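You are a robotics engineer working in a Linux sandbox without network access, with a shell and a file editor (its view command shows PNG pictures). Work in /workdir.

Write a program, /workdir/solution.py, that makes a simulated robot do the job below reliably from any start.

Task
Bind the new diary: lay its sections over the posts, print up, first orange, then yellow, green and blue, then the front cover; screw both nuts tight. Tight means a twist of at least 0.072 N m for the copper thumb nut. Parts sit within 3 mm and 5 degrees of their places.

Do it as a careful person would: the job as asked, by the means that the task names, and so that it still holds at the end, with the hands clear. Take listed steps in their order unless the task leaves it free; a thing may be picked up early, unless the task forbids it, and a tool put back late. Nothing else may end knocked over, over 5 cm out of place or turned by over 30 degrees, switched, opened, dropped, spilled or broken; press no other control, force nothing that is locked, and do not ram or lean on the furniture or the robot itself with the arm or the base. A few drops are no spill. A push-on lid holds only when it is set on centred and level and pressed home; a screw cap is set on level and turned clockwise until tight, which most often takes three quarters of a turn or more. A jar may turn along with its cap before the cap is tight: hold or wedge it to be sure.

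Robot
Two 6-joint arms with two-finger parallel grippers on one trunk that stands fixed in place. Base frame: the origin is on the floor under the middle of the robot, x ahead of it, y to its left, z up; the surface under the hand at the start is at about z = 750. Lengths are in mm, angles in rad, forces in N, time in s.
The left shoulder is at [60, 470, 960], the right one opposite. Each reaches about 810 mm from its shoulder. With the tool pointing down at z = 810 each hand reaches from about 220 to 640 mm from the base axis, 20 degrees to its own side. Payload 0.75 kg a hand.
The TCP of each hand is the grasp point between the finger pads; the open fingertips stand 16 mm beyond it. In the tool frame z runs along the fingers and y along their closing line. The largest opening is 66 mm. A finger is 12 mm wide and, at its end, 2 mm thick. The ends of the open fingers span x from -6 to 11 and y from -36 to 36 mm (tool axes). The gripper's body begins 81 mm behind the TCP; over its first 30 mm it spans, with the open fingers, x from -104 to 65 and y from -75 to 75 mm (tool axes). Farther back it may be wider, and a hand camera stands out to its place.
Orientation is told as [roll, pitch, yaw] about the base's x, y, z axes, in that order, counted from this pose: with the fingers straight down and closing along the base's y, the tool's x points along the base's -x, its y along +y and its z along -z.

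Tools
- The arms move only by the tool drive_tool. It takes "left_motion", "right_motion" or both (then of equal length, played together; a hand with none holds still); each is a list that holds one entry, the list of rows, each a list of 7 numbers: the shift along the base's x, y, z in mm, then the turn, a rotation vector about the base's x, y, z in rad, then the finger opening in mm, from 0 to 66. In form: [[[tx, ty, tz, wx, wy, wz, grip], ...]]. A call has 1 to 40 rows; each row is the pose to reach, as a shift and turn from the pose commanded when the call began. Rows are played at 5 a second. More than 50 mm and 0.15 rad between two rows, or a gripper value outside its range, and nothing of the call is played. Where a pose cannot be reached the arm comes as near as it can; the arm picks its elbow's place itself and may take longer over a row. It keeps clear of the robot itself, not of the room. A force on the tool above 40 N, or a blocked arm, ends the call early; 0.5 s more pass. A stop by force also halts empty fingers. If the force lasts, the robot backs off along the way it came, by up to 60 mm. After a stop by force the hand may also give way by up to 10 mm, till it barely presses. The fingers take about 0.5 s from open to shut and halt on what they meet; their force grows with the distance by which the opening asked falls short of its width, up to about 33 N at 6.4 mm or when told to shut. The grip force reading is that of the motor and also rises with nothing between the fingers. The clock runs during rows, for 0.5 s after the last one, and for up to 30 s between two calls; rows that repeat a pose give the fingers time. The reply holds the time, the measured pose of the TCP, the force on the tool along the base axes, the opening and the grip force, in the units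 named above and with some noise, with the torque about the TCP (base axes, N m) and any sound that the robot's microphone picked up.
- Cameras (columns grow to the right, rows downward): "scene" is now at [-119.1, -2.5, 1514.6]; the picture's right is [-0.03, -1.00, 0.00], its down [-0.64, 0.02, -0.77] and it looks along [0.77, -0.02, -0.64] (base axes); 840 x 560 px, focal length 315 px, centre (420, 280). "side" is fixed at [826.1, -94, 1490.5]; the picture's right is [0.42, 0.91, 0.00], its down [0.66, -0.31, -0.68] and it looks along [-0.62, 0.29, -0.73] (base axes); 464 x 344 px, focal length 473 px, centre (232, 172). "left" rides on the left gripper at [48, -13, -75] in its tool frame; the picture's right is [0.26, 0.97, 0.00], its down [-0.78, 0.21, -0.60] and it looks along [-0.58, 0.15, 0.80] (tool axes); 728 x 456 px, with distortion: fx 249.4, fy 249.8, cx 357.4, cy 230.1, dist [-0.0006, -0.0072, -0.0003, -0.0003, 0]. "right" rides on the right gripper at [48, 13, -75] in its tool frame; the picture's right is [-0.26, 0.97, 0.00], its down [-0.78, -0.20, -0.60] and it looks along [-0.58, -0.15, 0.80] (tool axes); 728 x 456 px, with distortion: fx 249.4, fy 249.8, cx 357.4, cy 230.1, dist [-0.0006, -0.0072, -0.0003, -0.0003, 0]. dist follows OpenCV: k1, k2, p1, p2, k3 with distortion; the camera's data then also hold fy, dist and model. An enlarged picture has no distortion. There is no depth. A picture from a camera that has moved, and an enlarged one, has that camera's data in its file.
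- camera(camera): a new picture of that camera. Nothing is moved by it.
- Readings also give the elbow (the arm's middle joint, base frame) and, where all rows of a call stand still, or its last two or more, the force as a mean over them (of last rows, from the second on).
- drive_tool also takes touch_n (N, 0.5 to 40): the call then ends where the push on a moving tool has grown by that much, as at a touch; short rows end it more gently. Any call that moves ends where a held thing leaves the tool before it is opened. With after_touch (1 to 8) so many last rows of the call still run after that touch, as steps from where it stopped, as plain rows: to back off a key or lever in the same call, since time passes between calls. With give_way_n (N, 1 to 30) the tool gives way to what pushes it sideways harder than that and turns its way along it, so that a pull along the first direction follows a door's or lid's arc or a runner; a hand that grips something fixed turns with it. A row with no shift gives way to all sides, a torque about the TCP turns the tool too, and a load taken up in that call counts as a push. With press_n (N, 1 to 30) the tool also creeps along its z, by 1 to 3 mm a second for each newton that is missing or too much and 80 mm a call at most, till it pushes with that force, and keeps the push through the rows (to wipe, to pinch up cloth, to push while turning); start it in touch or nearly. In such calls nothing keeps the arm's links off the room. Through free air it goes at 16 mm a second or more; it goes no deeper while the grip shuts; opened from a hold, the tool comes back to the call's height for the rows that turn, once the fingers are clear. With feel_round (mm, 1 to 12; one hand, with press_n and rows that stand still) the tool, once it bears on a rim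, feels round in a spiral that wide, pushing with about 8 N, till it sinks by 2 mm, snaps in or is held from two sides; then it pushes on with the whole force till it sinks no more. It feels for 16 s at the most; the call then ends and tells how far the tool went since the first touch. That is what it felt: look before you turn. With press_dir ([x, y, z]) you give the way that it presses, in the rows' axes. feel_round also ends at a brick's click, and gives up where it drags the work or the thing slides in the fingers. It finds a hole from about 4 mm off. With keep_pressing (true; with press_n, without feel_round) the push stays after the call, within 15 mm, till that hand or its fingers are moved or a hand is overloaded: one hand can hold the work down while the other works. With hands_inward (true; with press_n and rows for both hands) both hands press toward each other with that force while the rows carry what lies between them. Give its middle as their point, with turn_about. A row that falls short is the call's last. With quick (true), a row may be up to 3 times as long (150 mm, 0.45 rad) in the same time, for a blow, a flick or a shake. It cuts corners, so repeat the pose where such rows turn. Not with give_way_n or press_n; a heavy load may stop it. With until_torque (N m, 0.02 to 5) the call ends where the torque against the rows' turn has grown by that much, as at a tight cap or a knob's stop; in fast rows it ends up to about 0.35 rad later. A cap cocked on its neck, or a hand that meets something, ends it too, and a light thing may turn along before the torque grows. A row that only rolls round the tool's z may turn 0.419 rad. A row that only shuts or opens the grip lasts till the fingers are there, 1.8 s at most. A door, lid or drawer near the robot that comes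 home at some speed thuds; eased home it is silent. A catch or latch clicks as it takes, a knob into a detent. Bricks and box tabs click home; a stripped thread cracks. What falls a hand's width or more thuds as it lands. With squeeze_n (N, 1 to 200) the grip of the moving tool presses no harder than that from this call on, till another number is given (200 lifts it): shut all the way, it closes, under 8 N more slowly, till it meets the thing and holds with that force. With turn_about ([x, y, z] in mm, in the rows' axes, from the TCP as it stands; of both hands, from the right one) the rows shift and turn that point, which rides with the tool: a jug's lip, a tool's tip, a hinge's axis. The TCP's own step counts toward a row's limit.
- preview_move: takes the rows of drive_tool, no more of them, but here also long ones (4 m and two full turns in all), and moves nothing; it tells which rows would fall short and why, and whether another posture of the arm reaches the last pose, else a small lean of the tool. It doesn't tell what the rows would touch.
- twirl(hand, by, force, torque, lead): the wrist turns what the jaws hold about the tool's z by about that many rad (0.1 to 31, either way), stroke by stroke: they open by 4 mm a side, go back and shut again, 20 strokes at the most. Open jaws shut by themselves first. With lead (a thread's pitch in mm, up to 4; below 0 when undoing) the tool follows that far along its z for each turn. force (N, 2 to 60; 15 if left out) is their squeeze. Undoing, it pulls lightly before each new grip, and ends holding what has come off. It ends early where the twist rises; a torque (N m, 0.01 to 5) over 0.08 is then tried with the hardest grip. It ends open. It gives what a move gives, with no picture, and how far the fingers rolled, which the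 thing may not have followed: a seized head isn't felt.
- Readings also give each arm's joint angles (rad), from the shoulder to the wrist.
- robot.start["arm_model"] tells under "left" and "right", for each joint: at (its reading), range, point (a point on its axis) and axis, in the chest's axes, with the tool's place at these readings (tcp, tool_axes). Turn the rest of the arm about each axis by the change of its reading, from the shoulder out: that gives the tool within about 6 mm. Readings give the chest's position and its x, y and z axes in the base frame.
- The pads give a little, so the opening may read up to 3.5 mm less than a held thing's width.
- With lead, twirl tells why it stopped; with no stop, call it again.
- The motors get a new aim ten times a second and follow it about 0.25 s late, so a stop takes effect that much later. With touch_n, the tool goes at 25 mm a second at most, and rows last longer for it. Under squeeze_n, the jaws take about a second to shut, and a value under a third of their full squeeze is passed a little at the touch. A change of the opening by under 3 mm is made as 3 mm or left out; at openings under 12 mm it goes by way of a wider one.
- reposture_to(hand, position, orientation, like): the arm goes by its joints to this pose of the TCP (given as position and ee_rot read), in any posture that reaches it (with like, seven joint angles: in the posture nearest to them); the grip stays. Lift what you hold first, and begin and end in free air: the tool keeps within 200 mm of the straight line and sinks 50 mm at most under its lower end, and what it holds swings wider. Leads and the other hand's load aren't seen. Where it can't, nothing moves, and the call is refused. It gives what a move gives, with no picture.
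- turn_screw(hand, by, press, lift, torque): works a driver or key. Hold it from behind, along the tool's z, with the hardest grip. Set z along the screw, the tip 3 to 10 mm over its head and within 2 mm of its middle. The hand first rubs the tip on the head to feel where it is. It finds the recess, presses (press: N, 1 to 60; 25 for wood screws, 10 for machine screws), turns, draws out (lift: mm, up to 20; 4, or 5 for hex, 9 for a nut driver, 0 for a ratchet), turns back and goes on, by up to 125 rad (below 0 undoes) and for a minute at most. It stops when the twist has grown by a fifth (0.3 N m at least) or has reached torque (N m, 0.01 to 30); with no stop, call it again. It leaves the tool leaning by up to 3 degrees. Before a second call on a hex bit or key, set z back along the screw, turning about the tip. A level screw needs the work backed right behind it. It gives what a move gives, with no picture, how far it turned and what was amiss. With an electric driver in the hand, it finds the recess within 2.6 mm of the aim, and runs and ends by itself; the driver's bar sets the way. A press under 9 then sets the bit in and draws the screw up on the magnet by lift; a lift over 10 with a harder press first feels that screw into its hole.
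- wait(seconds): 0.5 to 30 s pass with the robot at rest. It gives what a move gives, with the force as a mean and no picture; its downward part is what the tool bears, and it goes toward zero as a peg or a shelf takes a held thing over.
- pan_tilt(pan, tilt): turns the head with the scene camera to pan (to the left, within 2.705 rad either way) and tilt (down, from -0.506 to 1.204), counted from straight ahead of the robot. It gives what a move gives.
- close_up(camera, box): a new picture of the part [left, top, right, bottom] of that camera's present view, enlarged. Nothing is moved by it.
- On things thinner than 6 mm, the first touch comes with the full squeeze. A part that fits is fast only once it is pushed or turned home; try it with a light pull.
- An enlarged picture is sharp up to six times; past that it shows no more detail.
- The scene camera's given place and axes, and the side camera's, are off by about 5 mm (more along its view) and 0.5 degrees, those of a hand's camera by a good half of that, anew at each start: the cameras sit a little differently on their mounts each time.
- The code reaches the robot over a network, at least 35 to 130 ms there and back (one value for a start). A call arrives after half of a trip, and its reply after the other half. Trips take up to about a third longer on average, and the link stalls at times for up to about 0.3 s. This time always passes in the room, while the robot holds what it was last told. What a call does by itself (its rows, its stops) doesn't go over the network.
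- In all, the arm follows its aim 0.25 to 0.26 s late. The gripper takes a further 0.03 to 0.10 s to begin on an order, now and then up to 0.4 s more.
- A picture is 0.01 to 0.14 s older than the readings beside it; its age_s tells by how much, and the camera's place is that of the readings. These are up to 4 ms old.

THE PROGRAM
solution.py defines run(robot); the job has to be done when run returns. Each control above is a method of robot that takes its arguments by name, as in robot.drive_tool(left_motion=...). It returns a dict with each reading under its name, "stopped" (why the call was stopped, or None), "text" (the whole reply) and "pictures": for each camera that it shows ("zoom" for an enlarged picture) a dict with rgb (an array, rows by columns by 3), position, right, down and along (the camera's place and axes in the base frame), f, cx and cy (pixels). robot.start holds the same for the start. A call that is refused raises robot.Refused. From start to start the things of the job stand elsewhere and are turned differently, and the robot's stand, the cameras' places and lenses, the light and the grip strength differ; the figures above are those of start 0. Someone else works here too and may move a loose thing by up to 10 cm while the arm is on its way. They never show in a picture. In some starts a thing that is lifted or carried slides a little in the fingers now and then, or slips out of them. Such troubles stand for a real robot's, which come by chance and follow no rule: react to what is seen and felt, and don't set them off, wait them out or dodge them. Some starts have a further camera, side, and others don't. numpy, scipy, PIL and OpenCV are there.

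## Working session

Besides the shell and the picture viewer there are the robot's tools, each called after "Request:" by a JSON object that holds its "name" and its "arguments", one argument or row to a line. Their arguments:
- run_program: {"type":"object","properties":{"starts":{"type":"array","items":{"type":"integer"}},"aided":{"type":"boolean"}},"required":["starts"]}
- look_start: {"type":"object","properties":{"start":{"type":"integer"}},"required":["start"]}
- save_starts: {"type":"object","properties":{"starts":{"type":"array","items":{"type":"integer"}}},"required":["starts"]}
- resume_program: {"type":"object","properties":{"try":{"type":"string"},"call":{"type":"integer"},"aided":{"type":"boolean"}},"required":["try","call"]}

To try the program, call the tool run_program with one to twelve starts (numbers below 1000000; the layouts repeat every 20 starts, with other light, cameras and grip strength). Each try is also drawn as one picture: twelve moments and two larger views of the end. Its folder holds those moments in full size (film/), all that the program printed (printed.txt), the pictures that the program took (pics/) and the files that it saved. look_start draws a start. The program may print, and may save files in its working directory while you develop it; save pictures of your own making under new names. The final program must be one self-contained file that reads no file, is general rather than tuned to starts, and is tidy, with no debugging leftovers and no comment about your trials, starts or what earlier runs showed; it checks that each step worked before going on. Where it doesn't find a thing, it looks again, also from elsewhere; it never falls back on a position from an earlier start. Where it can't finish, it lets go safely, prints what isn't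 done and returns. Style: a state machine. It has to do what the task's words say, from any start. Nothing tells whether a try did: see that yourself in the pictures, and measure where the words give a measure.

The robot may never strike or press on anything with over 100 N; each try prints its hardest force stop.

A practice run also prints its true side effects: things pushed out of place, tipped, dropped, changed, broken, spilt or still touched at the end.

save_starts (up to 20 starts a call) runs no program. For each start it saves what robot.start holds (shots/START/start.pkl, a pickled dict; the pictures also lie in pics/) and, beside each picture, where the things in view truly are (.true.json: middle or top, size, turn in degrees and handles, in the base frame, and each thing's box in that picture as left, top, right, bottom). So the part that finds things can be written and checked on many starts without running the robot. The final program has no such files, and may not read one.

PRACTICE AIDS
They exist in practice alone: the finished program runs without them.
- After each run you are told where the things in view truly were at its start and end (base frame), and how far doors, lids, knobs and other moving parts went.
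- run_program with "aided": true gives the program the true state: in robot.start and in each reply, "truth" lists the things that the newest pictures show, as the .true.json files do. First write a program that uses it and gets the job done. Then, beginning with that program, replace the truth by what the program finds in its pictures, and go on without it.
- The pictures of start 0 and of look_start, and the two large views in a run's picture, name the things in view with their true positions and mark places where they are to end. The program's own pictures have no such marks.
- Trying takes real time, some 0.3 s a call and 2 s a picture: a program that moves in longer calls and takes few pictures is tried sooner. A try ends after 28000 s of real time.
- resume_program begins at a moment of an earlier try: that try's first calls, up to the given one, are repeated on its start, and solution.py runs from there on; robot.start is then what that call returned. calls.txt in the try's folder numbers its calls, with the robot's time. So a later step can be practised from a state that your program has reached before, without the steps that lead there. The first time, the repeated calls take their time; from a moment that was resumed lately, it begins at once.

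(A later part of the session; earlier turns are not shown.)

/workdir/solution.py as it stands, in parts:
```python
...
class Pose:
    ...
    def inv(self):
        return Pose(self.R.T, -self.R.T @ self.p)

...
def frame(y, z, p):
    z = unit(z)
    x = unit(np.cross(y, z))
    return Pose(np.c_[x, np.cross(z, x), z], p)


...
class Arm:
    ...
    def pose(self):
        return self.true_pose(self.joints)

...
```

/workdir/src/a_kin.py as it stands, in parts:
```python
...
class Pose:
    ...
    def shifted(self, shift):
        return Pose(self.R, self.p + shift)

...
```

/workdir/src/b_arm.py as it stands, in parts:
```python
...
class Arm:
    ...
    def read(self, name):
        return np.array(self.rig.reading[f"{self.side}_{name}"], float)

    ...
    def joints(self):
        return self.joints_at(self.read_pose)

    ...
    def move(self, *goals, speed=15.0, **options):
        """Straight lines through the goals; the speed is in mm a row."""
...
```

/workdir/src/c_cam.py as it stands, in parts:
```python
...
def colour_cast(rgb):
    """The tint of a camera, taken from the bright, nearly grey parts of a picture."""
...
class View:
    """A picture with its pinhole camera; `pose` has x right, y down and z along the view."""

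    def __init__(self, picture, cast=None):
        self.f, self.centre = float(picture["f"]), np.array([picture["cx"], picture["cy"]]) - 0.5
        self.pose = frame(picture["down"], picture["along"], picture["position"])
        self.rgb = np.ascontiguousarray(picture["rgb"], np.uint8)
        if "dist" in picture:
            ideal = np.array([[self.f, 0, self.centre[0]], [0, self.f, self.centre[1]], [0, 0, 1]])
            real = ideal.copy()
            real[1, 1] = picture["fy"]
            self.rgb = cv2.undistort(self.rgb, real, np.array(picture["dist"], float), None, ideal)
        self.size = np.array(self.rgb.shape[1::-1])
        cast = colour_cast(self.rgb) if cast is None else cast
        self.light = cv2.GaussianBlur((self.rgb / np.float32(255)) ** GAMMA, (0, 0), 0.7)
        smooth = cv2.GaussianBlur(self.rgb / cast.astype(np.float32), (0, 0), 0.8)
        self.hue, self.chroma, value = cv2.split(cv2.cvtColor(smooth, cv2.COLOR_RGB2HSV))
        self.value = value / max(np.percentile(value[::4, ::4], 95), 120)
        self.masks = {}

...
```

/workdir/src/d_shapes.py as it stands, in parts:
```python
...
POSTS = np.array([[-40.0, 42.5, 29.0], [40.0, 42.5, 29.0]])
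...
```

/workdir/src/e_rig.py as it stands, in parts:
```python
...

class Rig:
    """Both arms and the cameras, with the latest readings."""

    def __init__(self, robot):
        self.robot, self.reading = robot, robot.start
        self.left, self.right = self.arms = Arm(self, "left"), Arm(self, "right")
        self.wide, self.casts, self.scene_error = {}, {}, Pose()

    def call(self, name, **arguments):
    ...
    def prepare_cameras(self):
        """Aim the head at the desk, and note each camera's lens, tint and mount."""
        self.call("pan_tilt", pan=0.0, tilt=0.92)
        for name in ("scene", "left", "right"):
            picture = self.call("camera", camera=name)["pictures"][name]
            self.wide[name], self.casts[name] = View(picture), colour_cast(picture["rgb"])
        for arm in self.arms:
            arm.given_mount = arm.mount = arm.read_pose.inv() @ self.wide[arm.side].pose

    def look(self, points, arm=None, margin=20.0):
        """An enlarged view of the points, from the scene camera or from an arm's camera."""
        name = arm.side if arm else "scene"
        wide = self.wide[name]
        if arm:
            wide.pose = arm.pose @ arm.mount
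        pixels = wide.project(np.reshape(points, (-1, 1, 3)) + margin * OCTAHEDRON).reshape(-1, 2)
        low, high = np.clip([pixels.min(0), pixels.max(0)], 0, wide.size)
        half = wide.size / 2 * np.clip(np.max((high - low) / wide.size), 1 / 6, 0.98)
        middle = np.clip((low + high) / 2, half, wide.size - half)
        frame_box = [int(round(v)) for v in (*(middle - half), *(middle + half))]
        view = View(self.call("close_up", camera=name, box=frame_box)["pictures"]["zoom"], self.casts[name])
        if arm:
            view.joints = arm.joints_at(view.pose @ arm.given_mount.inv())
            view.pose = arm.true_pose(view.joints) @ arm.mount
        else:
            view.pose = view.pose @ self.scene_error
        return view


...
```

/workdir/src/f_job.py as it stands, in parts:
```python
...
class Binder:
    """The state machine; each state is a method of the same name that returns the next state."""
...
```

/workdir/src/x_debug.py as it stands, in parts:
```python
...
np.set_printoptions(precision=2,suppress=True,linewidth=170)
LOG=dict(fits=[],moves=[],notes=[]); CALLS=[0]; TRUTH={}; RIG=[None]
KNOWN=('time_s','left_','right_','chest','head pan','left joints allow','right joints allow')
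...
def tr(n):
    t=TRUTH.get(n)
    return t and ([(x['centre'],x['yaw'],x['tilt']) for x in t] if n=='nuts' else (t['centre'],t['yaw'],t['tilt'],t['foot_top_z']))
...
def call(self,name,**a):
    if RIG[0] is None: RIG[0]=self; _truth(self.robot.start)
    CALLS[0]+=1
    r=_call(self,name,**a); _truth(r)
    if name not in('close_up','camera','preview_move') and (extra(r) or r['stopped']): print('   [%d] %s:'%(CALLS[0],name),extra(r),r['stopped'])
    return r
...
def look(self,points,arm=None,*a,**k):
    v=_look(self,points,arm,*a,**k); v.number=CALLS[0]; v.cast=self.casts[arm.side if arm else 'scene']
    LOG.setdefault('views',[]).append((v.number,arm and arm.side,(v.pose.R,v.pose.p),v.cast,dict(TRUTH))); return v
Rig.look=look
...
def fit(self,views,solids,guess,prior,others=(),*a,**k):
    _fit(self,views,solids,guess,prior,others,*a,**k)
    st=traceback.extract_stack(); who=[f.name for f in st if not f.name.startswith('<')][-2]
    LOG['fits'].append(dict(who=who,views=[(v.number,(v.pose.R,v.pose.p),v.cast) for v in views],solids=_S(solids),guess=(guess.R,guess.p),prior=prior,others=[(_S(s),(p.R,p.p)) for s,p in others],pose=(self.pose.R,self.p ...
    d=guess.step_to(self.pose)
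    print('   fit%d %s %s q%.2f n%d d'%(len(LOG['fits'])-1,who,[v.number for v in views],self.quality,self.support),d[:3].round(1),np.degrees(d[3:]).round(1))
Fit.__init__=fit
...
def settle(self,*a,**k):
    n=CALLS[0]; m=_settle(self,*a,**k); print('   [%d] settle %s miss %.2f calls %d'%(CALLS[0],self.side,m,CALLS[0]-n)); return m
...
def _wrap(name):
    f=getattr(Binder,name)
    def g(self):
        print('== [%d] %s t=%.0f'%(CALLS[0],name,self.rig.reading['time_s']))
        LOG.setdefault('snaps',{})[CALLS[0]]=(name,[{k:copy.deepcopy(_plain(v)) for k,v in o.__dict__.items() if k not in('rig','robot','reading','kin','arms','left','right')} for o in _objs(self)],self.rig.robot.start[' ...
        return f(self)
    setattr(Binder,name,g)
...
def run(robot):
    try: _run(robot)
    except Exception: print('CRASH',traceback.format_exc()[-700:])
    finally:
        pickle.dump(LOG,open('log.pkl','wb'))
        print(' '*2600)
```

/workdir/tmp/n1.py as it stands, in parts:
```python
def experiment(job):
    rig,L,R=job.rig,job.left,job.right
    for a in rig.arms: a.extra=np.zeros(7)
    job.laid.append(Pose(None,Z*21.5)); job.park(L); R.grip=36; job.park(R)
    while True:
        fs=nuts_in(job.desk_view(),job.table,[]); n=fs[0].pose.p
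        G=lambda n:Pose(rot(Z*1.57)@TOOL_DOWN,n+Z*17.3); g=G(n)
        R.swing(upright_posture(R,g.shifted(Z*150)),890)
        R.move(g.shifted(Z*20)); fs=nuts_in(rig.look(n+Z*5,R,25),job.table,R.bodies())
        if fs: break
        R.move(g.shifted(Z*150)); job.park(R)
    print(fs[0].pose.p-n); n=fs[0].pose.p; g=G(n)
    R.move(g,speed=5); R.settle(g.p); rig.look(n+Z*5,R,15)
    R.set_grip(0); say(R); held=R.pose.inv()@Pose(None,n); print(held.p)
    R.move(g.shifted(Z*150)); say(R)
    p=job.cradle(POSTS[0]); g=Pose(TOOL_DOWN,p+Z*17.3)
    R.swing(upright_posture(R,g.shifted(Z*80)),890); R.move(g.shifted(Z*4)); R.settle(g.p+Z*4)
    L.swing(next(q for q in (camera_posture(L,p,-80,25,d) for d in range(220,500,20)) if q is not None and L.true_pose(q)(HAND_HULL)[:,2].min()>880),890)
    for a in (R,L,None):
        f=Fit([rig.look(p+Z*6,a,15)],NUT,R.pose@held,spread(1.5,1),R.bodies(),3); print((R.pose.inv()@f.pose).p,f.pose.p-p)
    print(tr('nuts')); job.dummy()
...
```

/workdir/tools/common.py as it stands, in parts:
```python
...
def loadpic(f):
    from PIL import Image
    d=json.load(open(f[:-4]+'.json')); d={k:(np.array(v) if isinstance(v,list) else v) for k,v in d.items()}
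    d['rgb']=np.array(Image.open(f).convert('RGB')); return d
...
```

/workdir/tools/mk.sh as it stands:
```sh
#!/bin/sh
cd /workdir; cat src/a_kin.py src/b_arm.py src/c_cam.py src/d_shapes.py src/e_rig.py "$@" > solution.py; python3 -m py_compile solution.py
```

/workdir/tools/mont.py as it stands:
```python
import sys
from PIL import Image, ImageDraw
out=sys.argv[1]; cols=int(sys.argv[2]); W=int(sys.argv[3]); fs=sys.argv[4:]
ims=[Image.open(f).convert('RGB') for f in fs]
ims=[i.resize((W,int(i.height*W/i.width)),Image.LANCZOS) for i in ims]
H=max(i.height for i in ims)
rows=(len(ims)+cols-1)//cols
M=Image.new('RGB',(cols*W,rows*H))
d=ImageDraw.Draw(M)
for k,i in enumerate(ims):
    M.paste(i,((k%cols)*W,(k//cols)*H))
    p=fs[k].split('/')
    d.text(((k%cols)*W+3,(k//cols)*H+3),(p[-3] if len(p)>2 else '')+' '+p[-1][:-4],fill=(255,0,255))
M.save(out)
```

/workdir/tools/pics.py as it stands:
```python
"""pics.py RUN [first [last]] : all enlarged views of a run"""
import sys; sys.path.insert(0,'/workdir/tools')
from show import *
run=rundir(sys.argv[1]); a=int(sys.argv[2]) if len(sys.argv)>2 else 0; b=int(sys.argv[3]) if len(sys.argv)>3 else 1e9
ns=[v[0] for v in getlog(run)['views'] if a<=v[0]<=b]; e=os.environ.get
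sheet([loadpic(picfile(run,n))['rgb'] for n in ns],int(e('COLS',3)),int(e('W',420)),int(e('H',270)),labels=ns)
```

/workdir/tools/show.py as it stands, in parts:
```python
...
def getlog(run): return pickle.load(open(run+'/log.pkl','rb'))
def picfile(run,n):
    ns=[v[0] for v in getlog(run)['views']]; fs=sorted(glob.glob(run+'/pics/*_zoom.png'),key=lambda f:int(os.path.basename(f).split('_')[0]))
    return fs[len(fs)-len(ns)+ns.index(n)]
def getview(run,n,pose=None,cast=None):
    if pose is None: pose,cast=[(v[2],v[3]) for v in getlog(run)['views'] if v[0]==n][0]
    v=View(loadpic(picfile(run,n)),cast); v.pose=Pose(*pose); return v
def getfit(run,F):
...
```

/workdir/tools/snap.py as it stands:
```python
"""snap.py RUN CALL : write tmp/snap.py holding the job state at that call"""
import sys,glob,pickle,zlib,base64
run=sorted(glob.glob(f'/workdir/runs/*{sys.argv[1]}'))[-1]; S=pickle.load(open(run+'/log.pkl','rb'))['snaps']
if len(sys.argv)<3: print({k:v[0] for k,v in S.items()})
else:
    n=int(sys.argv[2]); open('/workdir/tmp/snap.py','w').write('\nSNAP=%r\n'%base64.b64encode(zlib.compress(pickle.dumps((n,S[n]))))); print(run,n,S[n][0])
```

Request:
{"name": "resume_program", "arguments": {
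  "try": "012_start2",
  "call": 319,
  "aided": true
}}

```text
start 2: the program did not end by itself; ended at 41533 s after 15311 calls; force stops 0; side effects: none; picture: runs/019_start2/film.png
truly, at the start (base frame, mm): orange diary section middle [391.0, 43.0, 810.0], turned -88.0 degrees; yellow diary section middle [388.0, 157.0, 810.0], turned -88.0 degrees; green diary section middle [392.0, 5.0, 810.0], turned -88.0 degrees; blue diary section middle [389.0, 119.0, 810.0], turned -88.0 degrees; front cover middle [390.0, 81.0, 812.0], turned 92.0 degrees; copper thumb nut middle [371.0, -92.0, 755.0], turned 29.0 degrees; copper thumb nut middle [328.0, -67.0, 755.0], turned -160.0 degrees; back cover middle [405.0, -197.0, 816.0], turned -90.0 degrees; binding cradle middle [405.0, -196.0, 776.0], turned -90.0 degrees; letter sorter middle [390.0, 81.0, 770.0], turned -88.0 degrees; red travel brush middle [377.0, 348.0, 811.0], turned -90.0 degrees; blue travel brush middle [433.0, 348.0, 811.0], turned -90.0 degrees; brush holder middle [405.0, 348.0, 753.0], turned -90.0 degrees; january card middle [574.0, -255.0, 750.0], turned -98.0 degrees; swatch card middle [582.0, -125.0, 750.0], turned -79.0 degrees; ink pad lid middle [584.0, 100.0, 765.0], turned to -0.0 degrees (shut 0.0, open 175.0)
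truly, at the end (base frame, mm): orange diary section middle [405.0, -195.0, 805.0], turned -90.0 degrees; yellow diary section middle [405.0, -194.0, 810.0], turned -89.0 degrees; green diary section middle [406.0, -195.0, 815.0], turned -90.0 degrees; blue diary section middle [405.0, -195.0, 820.0], turned -90.0 degrees; front cover middle [404.0, -198.0, 825.0], turned -90.0 degrees; copper thumb nut middle [431.0, -67.0, 755.0], turned 22.0 degrees; copper thumb nut middle [328.0, -67.0, 755.0], turned -160.0 degrees; binding cradle middle [405.0, -196.0, 776.0], turned -90.0 degrees; back cover middle [405.0, -197.0, 816.0], turned -90.0 degrees; letter sorter middle [390.0, 82.0, 770.0], turned -89.0 degrees; swatch card middle [582.0, -125.0, 750.0], turned -79.0 degrees; rubber stamp middle [610.0, -10.0, 781.0], turned -59.0 degrees; ink pad lid middle [584.0, 100.0, 765.0], turned to -0.0 degrees (shut 0.0, open 175.0); ink pad middle [585.0, 100.0, 756.0], turned -90.0 degrees; january card middle [574.0, -255.0, 750.0], turned -98.0 degrees; red travel brush middle [377.0, 348.0, 811.0], turned -90.0 degrees
truly, parts that move: ink pad lid turns from 0 (shut) to 175 (open) degrees: -0 at the start, -0 to -0 on the way, -0 at the end
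.  0.]
   fit22935 nuts_in [15610] q0.66 n9 d [-0.6  0.2 -0. ] [-0. -0. -0.]
   fit22936 nuts_in [15610] q0.00 n0 d [-0.1  0.1 -0. ] [-0. -0.  0.]
   fit22937 nuts_in [15610] q0.29 n4 d [ 0.  -0.6  0. ] [0. 0. 0.]
   fit22938 nuts_in [15610] q0.25 n3 d [-0.2  0.1 -0. ] [-0. -0. -0.]
   fit22939 nuts_in [15610] q0.39 n5 d [ 0.1  0.5 -0. ] [-0.  0.  0.]
   fit22940 nuts_in [15610] q1.00 n15 d [1.3 0.8 0. ] [-0.  0.  0.]
   fit22941 nuts_in [15610] q0.84 n14 d [1.  0.5 0. ] [-0.  0.  0.]
   fit22942 nuts_in [15613] q0.31 n66 d [ 0.8  0.6 -0. ] [ 0.  0. -0.]
   fit22943 nuts_in [15616] q0.37 n2 d [-0.1  0.2  0. ] [-0. -0.  0.]
   fit22944 nuts_in [15616] q0.18 n2 d [ 0.2 -0.1  0. ] [ 0.  0. -0.]
   fit22945 nuts_in [15616] q0.59 n8 d [-0.7  0.2 -0. ] [-0. -0.  0.]
   fit22946 nuts_in [15616] q0.12 n1 d [ 0.   0.1 -0. ] [-0.  0.  0.]
   fit22947 nuts_in [15616] q0.24 n3 d [ 0.4 -0.2  0. ] [ 0.  0. -0.]
   fit22948 nuts_in [15616] q0.19 n2 d [-0.1  0.1 -0. ] [-0. -0. -0.]
   fit22949 nuts_in [15616] q0.28 n3 d [-0.2  0.2 -0. ] [-0.  0.  0.]
   fit22950 nuts_in [15616] q1.00 n15 d [1.3 0.3 0. ] [-0.  0.  0.]
   fit22951 nuts_in [15616] q0.94 n16 d [1.  0.6 0. ] [-0.  0.  0.]
   fit22952 nuts_in [15619] q0.31 n66 d [ 0.8  0.6 -0. ] [-0. -0. -0.]
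   fit22953 nuts_in [15622] q0.26 n1 d [-0.1  0.2  0. ] [-0. -0.  0.]
   fit22954 nuts_in [15622] q0.10 n1 d [ 0. -0.  0.] [ 0.  0. -0.]
   fit22955 nuts_in [15622] q0.08 n1 d [-0.  0.  0.] [-0.  0. -0.]
   fit22956 nuts_in [15622] q0.59 n8 d [-0.7  0.3 -0. ] [-0. -0. -0.]
   fit22957 nuts_in [15622] q0.24 n3 d [-0.1  0.2 -0. ] [-0. -0. -0.]
   fit22958 nuts_in [15622] q0.30 n4 d [-0.1  0.5 -0. ] [-0. -0.  0.]
   fit22959 nuts_in [15622] q1.00 n15 d [1.3 0.8 0. ] [-0.  0.  0.]
   fit22960 nuts_in [15622] q0.94 n16 d [1.  0.1 0. ] [0. 0. 0.]
   fit22961 nuts_in [15625] q0.29 n62 d [ 0.9  0.5 -0. ] [-0. -0. -0.]
   fit22962 nuts_in [15628] q0.12 n0 d [-0.1  0.1  0. ] [-0. -0.  0.]
   fit22963 nuts_in [15628] q0.21 n2 d [-0.  -0.1 -0. ] [ 0.  0. -0.]
   fit22964 nuts_in [15628] q0.75 n10 d [-0.6  0.3 -0. ] [-0. -0. -0.]
   fit22965 nuts_in [15628] q0.01 n0 d [-0.1  0.1 -0. ] [-0. -0.  0.]
   fit22966 nuts_in [15628] q0.27 n3 d [ 0.4 -0.1  0. ] [ 0.  0. -0.]
   fit22967 nuts_in [15628] q0.26 n3 d [-0.2  0.2 -0. ] [-0. -0. -0.]
   fit22968 nuts_in [15628] q0.32 n4 d [0.3 0.4 0. ] [-0.  0.  0.]
   fit22969 nuts_in [15628] q1.00 n15 d [1.3 0.8 0. ] [-0.  0.  0.]
   fit22970 nuts_in [15628] q0.94 n16 d [1.  0.1 0. ] [ 0.  0. -0.]
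```

```bash
cd /workdir && tail -18 runs/019_start2/printed.txt | cut -c1-220; n=$(grep -c ' fit[0-9]' runs/019_start2/printed.txt); COLS=4 W=330 H=320 python3 tools/show.py 019_start2 $(seq $((n-4)) $((n-1))); head -2 runs/019_start2/calls.txt; tail -2 runs/019_start2/calls.txt
```

```text
   fit22953 nuts_in [15622] q0.26 n1 d [-0.1  0.2  0. ] [-0. -0.  0.]
   fit22954 nuts_in [15622] q0.10 n1 d [ 0. -0.  0.] [ 0.  0. -0.]
   fit22955 nuts_in [15622] q0.08 n1 d [-0.  0.  0.] [-0.  0. -0.]
   fit22956 nuts_in [15622] q0.59 n8 d [-0.7  0.3 -0. ] [-0. -0. -0.]
   fit22957 nuts_in [15622] q0.24 n3 d [-0.1  0.2 -0. ] [-0. -0. -0.]
   fit22958 nuts_in [15622] q0.30 n4 d [-0.1  0.5 -0. ] [-0. -0.  0.]
   fit22959 nuts_in [15622] q1.00 n15 d [1.3 0.8 0. ] [-0.  0.  0.]
   fit22960 nuts_in [15622] q0.94 n16 d [1.  0.1 0. ] [0. 0. 0.]
   fit22961 nuts_in [15625] q0.29 n62 d [ 0.9  0.5 -0. ] [-0. -0. -0.]
   fit22962 nuts_in [15628] q0.12 n0 d [-0.1  0.1  0. ] [-0. -0.  0.]
   fit22963 nuts_in [15628] q0.21 n2 d [-0.  -0.1 -0. ] [ 0.  0. -0.]
   fit22964 nuts_in [15628] q0.75 n10 d [-0.6  0.3 -0. ] [-0. -0. -0.]
   fit22965 nuts_in [15628] q0.01 n0 d [-0.1  0.1 -0. ] [-0. -0.  0.]
   fit22966 nuts_in [15628] q0.27 n3 d [ 0.4 -0.1  0. ] [ 0.  0. -0.]
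   fit22967 nuts_in [15628] q0.26 n3 d [-0.2  0.2 -0. ] [-0. -0. -0.]
   fit22968 nuts_in [15628] q0.32 n4 d [0.3 0.4 0. ] [-0.  0.  0.]
   fit22969 nuts_in [15628] q1.00 n15 d [1.3 0.8 0. ] [-0.  0.  0.]
   fit22970 nuts_in [15628] q0.94 n16 d [1.  0.1 0. ] [ 0.  0. -0.]
1 0.8 s reposture_to
2 5.0 s drive_tool
15629 41530.7 s drive_tool
15630 41533.1 s drive_toolTraceback (most recent call last):
  File "/workdir/tools/show.py", line 19, in <module>
    run=rundir(sys.argv[1]); log=pickle.load(open(run+'/log.pkl','rb')); ims=[];lab=[]
                                             ~~~~^^^^^^^^^^^^^^^^^^^^^
FileNotFoundError: [Errno 2] No such file or directory: '/workdir/runs/019_start2/log.pkl'
```

View /workdir/tmp/m.png

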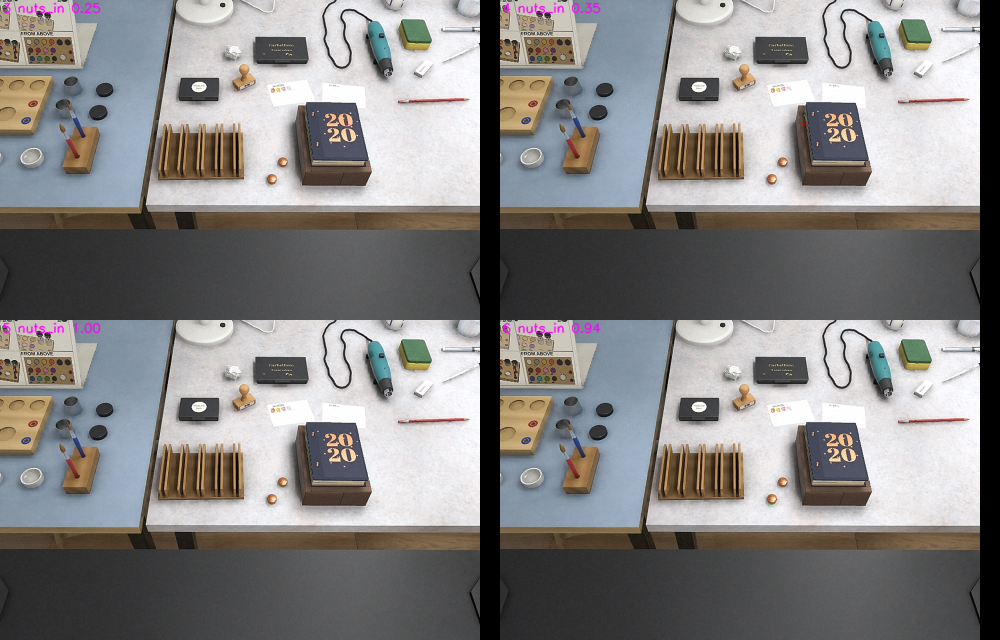

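```bash
cd /workdir; df -h . | tail -1; du -sh runs/019_start2; cd runs/019_start2/pics; ls *_zoom.png | sort -n | tail -3; mkdir -p /workdir/tmp/keep; for f in $(ls *_zoom.png | sort -n | tail -2); do cp $f ${f%.png}.json /workdir/tmp/keep/; done; cd /workdir; python3 - <<'E'
s=open('src/x_debug.py').read()
s=s.replace("    CALLS[0]+=1\n","    CALLS[0]+=1\n    if CALLS[0]>1300 or time.time()-T0>3000: raise KeyboardInterrupt('cap')\n").replace("LOG=dict(","T0=time.time()\nLOG=dict(").replace("except Exception: print('CRASH'","except BaseException: print('CRASH'")
open('src/x_debug.py','w').write(s)
E
python3 tools/mont.py tmp/m.png 1 728 $(ls tmp/keep/*.png | head -1)
```

```text
/dev/vda        252G  4.5G   77G   6% /
2.6G	runs/019_start2
15748_zoom.png
15751_zoom.png
15754_zoom.png
```

View /workdir/tmp/m.png

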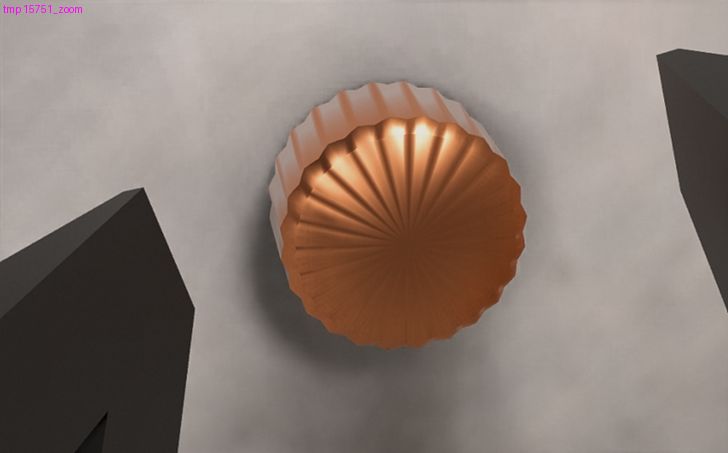

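```bash
cd /workdir && python3 - <<'E'
s=open('src/e_rig.py').read()
s=s.replace('''        view = View(self.call("close_up", camera=name, box=frame_box)["pictures"]["zoom"], self.casts[name])
''','''        picture = self.call("close_up", camera=name, box=frame_box)["pictures"]["zoom"]
        depth = max(wide.pose.inv()(np.reshape(points, (-1, 3)).mean(0))[2], 70)
        view = View(picture, self.casts[name], min(1.0, FINEST_DETAIL * depth / picture["f"]))
''').replace("class Rig:","FINEST_DETAIL = 2.8    # pixels to a mm; the shapes are not known more finely\n\n\nclass Rig:")
open('src/e_rig.py','w').write(s)
s=open('src/c_cam.py').read()
a=s.index("    def __init__(self, picture, cast=None):"); b=s.index("        self.light =")
s=s[:a]+'''    def __init__(self, picture, cast, scale=1.0):
        self.f, self.centre = scale * picture["f"], scale * np.array([picture["cx"], picture["cy"]]) - 0.5
        self.pose = frame(picture["down"], picture["along"], picture["position"])
        self.rgb = cv2.resize(np.ascontiguousarray(picture["rgb"], np.uint8), None, fx=scale, fy=scale,
                              interpolation=cv2.INTER_AREA)
        self.size = np.array(self.rgb.shape[1::-1])
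'''+s[b:]
open('src/c_cam.py','w').write(s)
s=open('src/e_rig.py').read()
s=s.replace('''            self.wide[name], self.casts[name] = View(picture), colour_cast(picture["rgb"])
''','''            self.casts[name] = colour_cast(picture["rgb"])
            self.wide[name] = View(picture, self.casts[name])
''')
open('src/e_rig.py','w').write(s)
s=open('src/x_debug.py').read()
s=s.replace("v.cast,dict(TRUTH)))","v.cast,dict(TRUTH),v.f))")
s=s.replace("    print('   fit%d","    if who!='nuts_in' or self.quality>0.4: print('   fit%d")
open('src/x_debug.py','w').write(s)
s=open('tools/show.py').read()
s=s.replace("    v=View(loadpic(picfile(run,n)),cast)","    pic=loadpic(picfile(run,n)); e=[v for v in getlog(run)['views'] if v[0]==n][0]\n    v=View(pic,cast,e[5]/pic['f'] if len(e)>5 else 1.0)")
open('tools/show.py','w').write(s)
s=open('tmp/n1.py').read().replace("while True:","for _ in range(3):")
open('tmp/n1.py','w').write(s)
E
rm -rf runs/019_start2/pics; tools/mk.sh src/f_job.py src/x_debug.py tmp/snap.py tmp/n1.py; grep -n "while" solution.py | cut -c1-100
```

```text
536:            while len(steps) and len(kept) < 16:
883:        while state is not State.END:
```

Request:
{"name": "resume_program", "arguments": {
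  "try": "012_start2",
  "call": 319,
  "aided": true
}}

```text
start 2: the program ran to its end; ended at 649 s after 25 calls; force stops 0; side effects: bind nut0 is still touched; picture: runs/020_start2/film.png
truly, at the start (base frame, mm): orange diary section middle [391.0, 43.0, 810.0], turned -88.0 degrees; yellow diary section middle [388.0, 157.0, 810.0], turned -88.0 degrees; green diary section middle [392.0, 5.0, 810.0], turned -88.0 degrees; blue diary section middle [389.0, 119.0, 810.0], turned -88.0 degrees; front cover middle [390.0, 81.0, 812.0], turned 92.0 degrees; copper thumb nut middle [371.0, -92.0, 755.0], turned 29.0 degrees; copper thumb nut middle [328.0, -67.0, 755.0], turned -160.0 degrees; back cover middle [405.0, -197.0, 816.0], turned -90.0 degrees; binding cradle middle [405.0, -196.0, 776.0], turned -90.0 degrees; letter sorter middle [390.0, 81.0, 770.0], turned -88.0 degrees; red travel brush middle [377.0, 348.0, 811.0], turned -90.0 degrees; blue travel brush middle [433.0, 348.0, 811.0], turned -90.0 degrees; brush holder middle [405.0, 348.0, 753.0], turned -90.0 degrees; january card middle [574.0, -255.0, 750.0], turned -98.0 degrees; swatch card middle [582.0, -125.0, 750.0], turned -79.0 degrees; ink pad lid middle [584.0, 100.0, 765.0], turned to -0.0 degrees (shut 0.0, open 175.0)
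truly, at the end (base frame, mm): orange diary section middle [405.0, -195.0, 805.0], turned -90.0 degrees; yellow diary section middle [405.0, -194.0, 810.0], turned -89.0 degrees; green diary section middle [406.0, -195.0, 815.0], turned -90.0 degrees; blue diary section middle [405.0, -195.0, 820.0], turned -90.0 degrees; front cover middle [404.0, -198.0, 825.0], turned -90.0 degrees; copper thumb nut middle [364.0, -155.0, 840.0], turned -73.0 degrees; copper thumb nut middle [328.0, -67.0, 755.0], turned -160.0 degrees; back cover middle [405.0, -197.0, 816.0], turned -90.0 degrees; binding cradle middle [405.0, -196.0, 776.0], turned -90.0 degrees; letter sorter middle [390.0, 82.0, 770.0], turned -89.0 degrees; swatch card middle [582.0, -125.0, 750.0], turned -79.0 degrees; january card middle [574.0, -255.0, 750.0], turned -98.0 degrees; rubber stamp middle [610.0, -10.0, 781.0], turned -59.0 degrees; ink pad lid middle [584.0, 100.0, 765.0], turned to -0.0 degrees (shut 0.0, open 175.0); ink pad middle [585.0, 100.0, 756.0], turned -90.0 degrees; paint tin lid middle [729.0, -110.0, 766.0], turned to -0.0 degrees (shut 0.0, open 115.0)
truly, parts that move: ink pad lid turns from 0 (shut) to 175 (open) degrees: -0 at the start, -0 to -0 on the way, -0 at the end; paint tin lid turns from 0 (shut) to 115 (open) degrees: -0 at the start, -0 to -0 on the way, -0 at the end
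```

```bash
cd /workdir && tail -18 runs/020_start2/printed.txt | cut -c1-200; n=$(grep -o ' fit[0-9]*' runs/020_start2/printed.txt | tail -1 | tr -dc 0-9); COLS=4 W=330 H=320 python3 tools/show.py 020_start2 $(seq $((n-3)) $n)
```

```text
   fit14 nuts_in [328] q1.00 n15 d [1.3 0.3 0. ] [-0.  0.  0.]
   fit15 nuts_in [328] q0.96 n16 d [1.1 0.6 0. ] [-0.  0.  0.]
   fit16 nuts_in [331] q0.62 n35 d [0.3 0.8 0. ] [-0. -0.  0.]
[-1.76  0.67 -0.  ]
   [333] settle right miss 0.47 calls 1
   [335]  right p [426.  -61.3 766.8] err [ 0.4  0.6 -0.3] [ 0.1 -0.1  0. ] F [ 0.  -0.8  2.7] T [-0.07  0.06  0.1 ] gap 18.6 32.8
[ 0.55  0.48 16.99]
   [336]  right p [424.7 -61.9 909.2] err [-0.9 -0.  -7.9] [-0.5  0.4 -0.3] F [ 2.1  1.  -3.8] T [ 0.11 -0.04  0.1 ] gap 18.6 33.7
   [340] settle right miss 0.57 calls 2
   fit17 experiment [342] q0.47 n10 d [-0.  -0.7  0.6] [ 0. -0.  0.]
[ 0.58 -0.26 16.43] [-1.39 -0.08  3.98]
   fit18 experiment [343] q0.78 n7 d [0.5 0.  0.2] [-0.  0.  0.]
[ 0.03  0.52 16.84] [-0.85  0.7   3.57]
   fit19 experiment [344] q0.44 n4 d [ 0.7 -0.5  0.6] [ 0.  0. -0.]
[-0.13 -0.   16.39] [-0.69  0.18  4.03]
[([364.0, -155.0, 840.0], -73.0, 1), ([328.0, -67.0, 755.0], -160.0, 0)]
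== [344] dummy t=649
                                                                                                                                                                                                        
```

View /workdir/tmp/m.png

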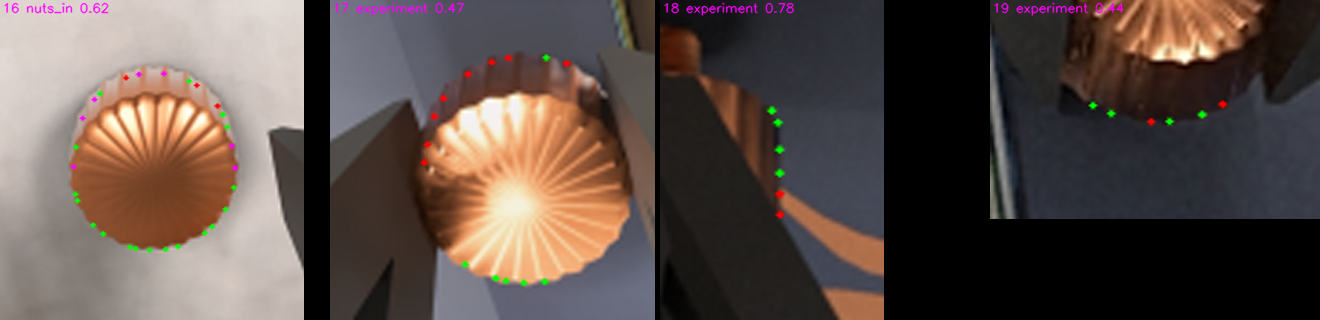

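```bash
cd /workdir && python3 tools/snap.py 020_start2 344; cat > tmp/n2.py <<'E'

def experiment(job):
    rig,L,R=job.rig,job.left,job.right
    p=job.cradle(POSTS[0]); n=np.array([0.2,0,16.7])
    def show(tag):
        rig.look(p+Z*3,L,25); print(CALLS[0],tag,(R.pose(n)-p).round(1),'F',R.read('wrist_force'),'Tz',R.read('torque')[2],'gap',R.gap,'j7 %.2f'%R.joints[6],[x for x in tr('nuts') if x[0][2]>800],tr('back') and tr('back')[:3])
    R.settle(p+Z*2,n,0.5,(1,1,0.5)); show('above')
    g=R.goal
    for d in (3,6,9):
        R.move(g.shifted(-Z*d),speed=1.5); show('down %d'%d)
    job.dummy()
    for i in range(5):
        r=rig.call('twirl',hand='right',by=6.28,force=15,lead=0.8); show('twirl')
    job.dummy()
def _d(self): pass
Binder.dummy=_d; _wrap('dummy')
E
tools/mk.sh src/f_job.py src/x_debug.py tmp/snap.py tmp/n2.py
```

```text
/workdir/runs/020_start2 344 dummy
```

Request:
{"name": "resume_program", "arguments": {
  "try": "020_start2",
  "call": 344,
  "aided": true
}}

```text
start 2: the program ran to its end; ended at 849 s after 20 calls; force stops 0; side effects: bind front is still touched; picture: runs/021_start2/film.png
truly, at the start (base frame, mm): orange diary section middle [391.0, 43.0, 810.0], turned -88.0 degrees; yellow diary section middle [388.0, 157.0, 810.0], turned -88.0 degrees; green diary section middle [392.0, 5.0, 810.0], turned -88.0 degrees; blue diary section middle [389.0, 119.0, 810.0], turned -88.0 degrees; front cover middle [390.0, 81.0, 812.0], turned 92.0 degrees; copper thumb nut middle [371.0, -92.0, 755.0], turned 29.0 degrees; copper thumb nut middle [328.0, -67.0, 755.0], turned -160.0 degrees; back cover middle [405.0, -197.0, 816.0], turned -90.0 degrees; binding cradle middle [405.0, -196.0, 776.0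], turned -90.0 degrees; letter sorter middle [390.0, 81.0, 770.0], turned -88.0 degrees; red travel brush middle [377.0, 348.0, 811.0], turned -90.0 degrees; blue travel brush middle [433.0, 348.0, 811.0], turned -90.0 degrees; brush holder middle [405.0, 348.0, 753.0], turned -90.0 degrees; january card middle [574.0, -255.0, 750.0], turned -98.0 degrees; swatch card middle [582.0, -125.0, 750.0], turned -79.0 degrees; ink pad lid middle [584.0, 100.0, 765.0], turned to -0.0 degrees (shut 0.0, open 175.0)
truly, at the end (base frame, mm): orange diary section middle [406.0, -196.0, 805.0], turned -90.0 degrees; yellow diary section middle [406.0, -195.0, 810.0], turned -90.0 degrees; green diary section middle [406.0, -196.0, 815.0], turned -90.0 degrees; blue diary section middle [406.0, -196.0, 820.0], turned -90.0 degrees; front cover middle [407.0, -198.0, 824.0], turned -90.0 degrees; copper thumb nut middle [366.0, -155.0, 835.0], turned 62.0 degrees; copper thumb nut middle [328.0, -67.0, 755.0], turned -160.0 degrees; back cover middle [406.0, -198.0, 816.0], turned -90.0 degrees; binding cradle middle [405.0, -196.0, 776.0], turned -90.0 degrees; letter sorter middle [390.0, 82.0, 770.0], turned -89.0 degrees; swatch card middle [582.0, -125.0, 750.0], turned -79.0 degrees; january card middle [574.0, -255.0, 750.0], turned -98.0 degrees; rubber stamp middle [610.0, -10.0, 781.0], turned -59.0 degrees; ink pad lid middle [584.0, 100.0, 765.0], turned to -0.0 degrees (shut 0.0, open 175.0); ink pad middle [585.0, 100.0, 756.0], turned -90.0 degrees; paint tin lid middle [729.0, -110.0, 766.0], turned to -0.0 degrees (shut 0.0, open 115.0)
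truly, parts that move: ink pad lid turns from 0 (shut) to 175 (open) degrees: -0 at the start, -0 to -0 on the way, -0 at the end; paint tin lid turns from 0 (shut) to 115 (open) degrees: -0 at the start, -0 to -0 on the way, -0 at the end
```

```bash
cd /workdir && cut -c1-420 runs/021_start2/printed.txt; COLS=5 W=280 H=180 python3 tools/pics.py 021_start2
```

```text
   [347] settle right miss 0.36 calls 3
348 above [0.3 0.1 2.4] F [-2.1 -1.3  0.9] Tz 0.04 gap 18.6 j7 0.85 [([366.0, -155.0, 840.0], -70.0, 1)] ([405.0, -197.0, 816.0], -90.0, 0)
350 down 3 [ 0.5 -0.  -0.5] F [ 0.2 -0.1  2.5] Tz 0.02 gap 18.6 j7 0.85 [([366.0, -155.0, 837.0], -71.0, 1)] ([405.0, -197.0, 816.0], -90.0, 0)
352 down 6 [ 0.7  0.1 -1.7] F [0.2 0.8 6.9] Tz 0.04 gap 18.6 j7 0.85 [([365.0, -155.0, 836.0], -71.0, 0)] ([405.0, -197.0, 816.0], -90.0, 0)
354 down 9 [ 0.9  0.2 -1.8] F [-0.7 -0.8 11.2] Tz 0.0 gap 18.6 j7 0.85 [([365.0, -155.0, 836.0], -71.0, 0)] ([405.0, -197.0, 816.0], -90.0, 0)
== [354] dummy t=656
   [355] twirl: ['fingers rolled: 3.421', 'strokes: 6', 'stopped: the arm has no room for the strokes'] the arm has no room for the strokes
356 twirl [-1.2 -2.6 -4.2] F [0.7 1.1 0.7] Tz 0.0 gap 18.9 j7 3.06 [([365.0, -155.0, 836.0], 93.0, 0)] ([405.0, -197.0, 816.0], -90.0, 0)
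   [357] twirl: ['fingers rolled: 0.384', 'strokes: 3', 'stopped: the arm has no room for the strokes'] the arm has no room for the strokes
358 twirl [-0.5 -2.7 -4.4] F [-0.7 -2.8 -0.8] Tz 0.07 gap 18.9 j7 2.39 [([365.0, -155.0, 836.0], 72.0, 0)] ([405.0, -197.0, 816.0], -90.0, 0)
   [359] twirl: ['fingers rolled: 0.052', 'strokes: 3', 'stopped: the arm has no room for the strokes'] the arm has no room for the strokes
360 twirl [-1.9 -2.2 -4.7] F [1.1 1.5 0. ] Tz 0.03 gap 18.9 j7 3.06 [([365.0, -154.0, 836.0], 69.0, 0)] ([405.0, -197.0, 816.0], -90.0, 0)
   [361] twirl: ['fingers rolled: 0.035', 'strokes: 3', 'stopped: the arm has no room for the strokes'] the arm has no room for the strokes
362 twirl [-0.9 -1.1 -5.4] F [-1.5  0.6  0.1] Tz 0.15 gap 18.9 j7 3.06 [([365.0, -155.0, 836.0], 66.0, 0)] ([405.0, -197.0, 816.0], -90.0, 0)
   [363] twirl: ['fingers rolled: 0.035', 'strokes: 2'] None
364 twirl [ 3.   0.7 -3.9] F [1.  3.4 1.3] Tz -0.02 gap 65.8 j7 3.06 [([366.0, -155.0, 835.0], 62.0, 0)] ([406.0, -198.0, 816.0], -90.0, 0)
== [364] dummy t=849
                                                                                                                                                                                                                                                                                                                                                                                                                                    
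```

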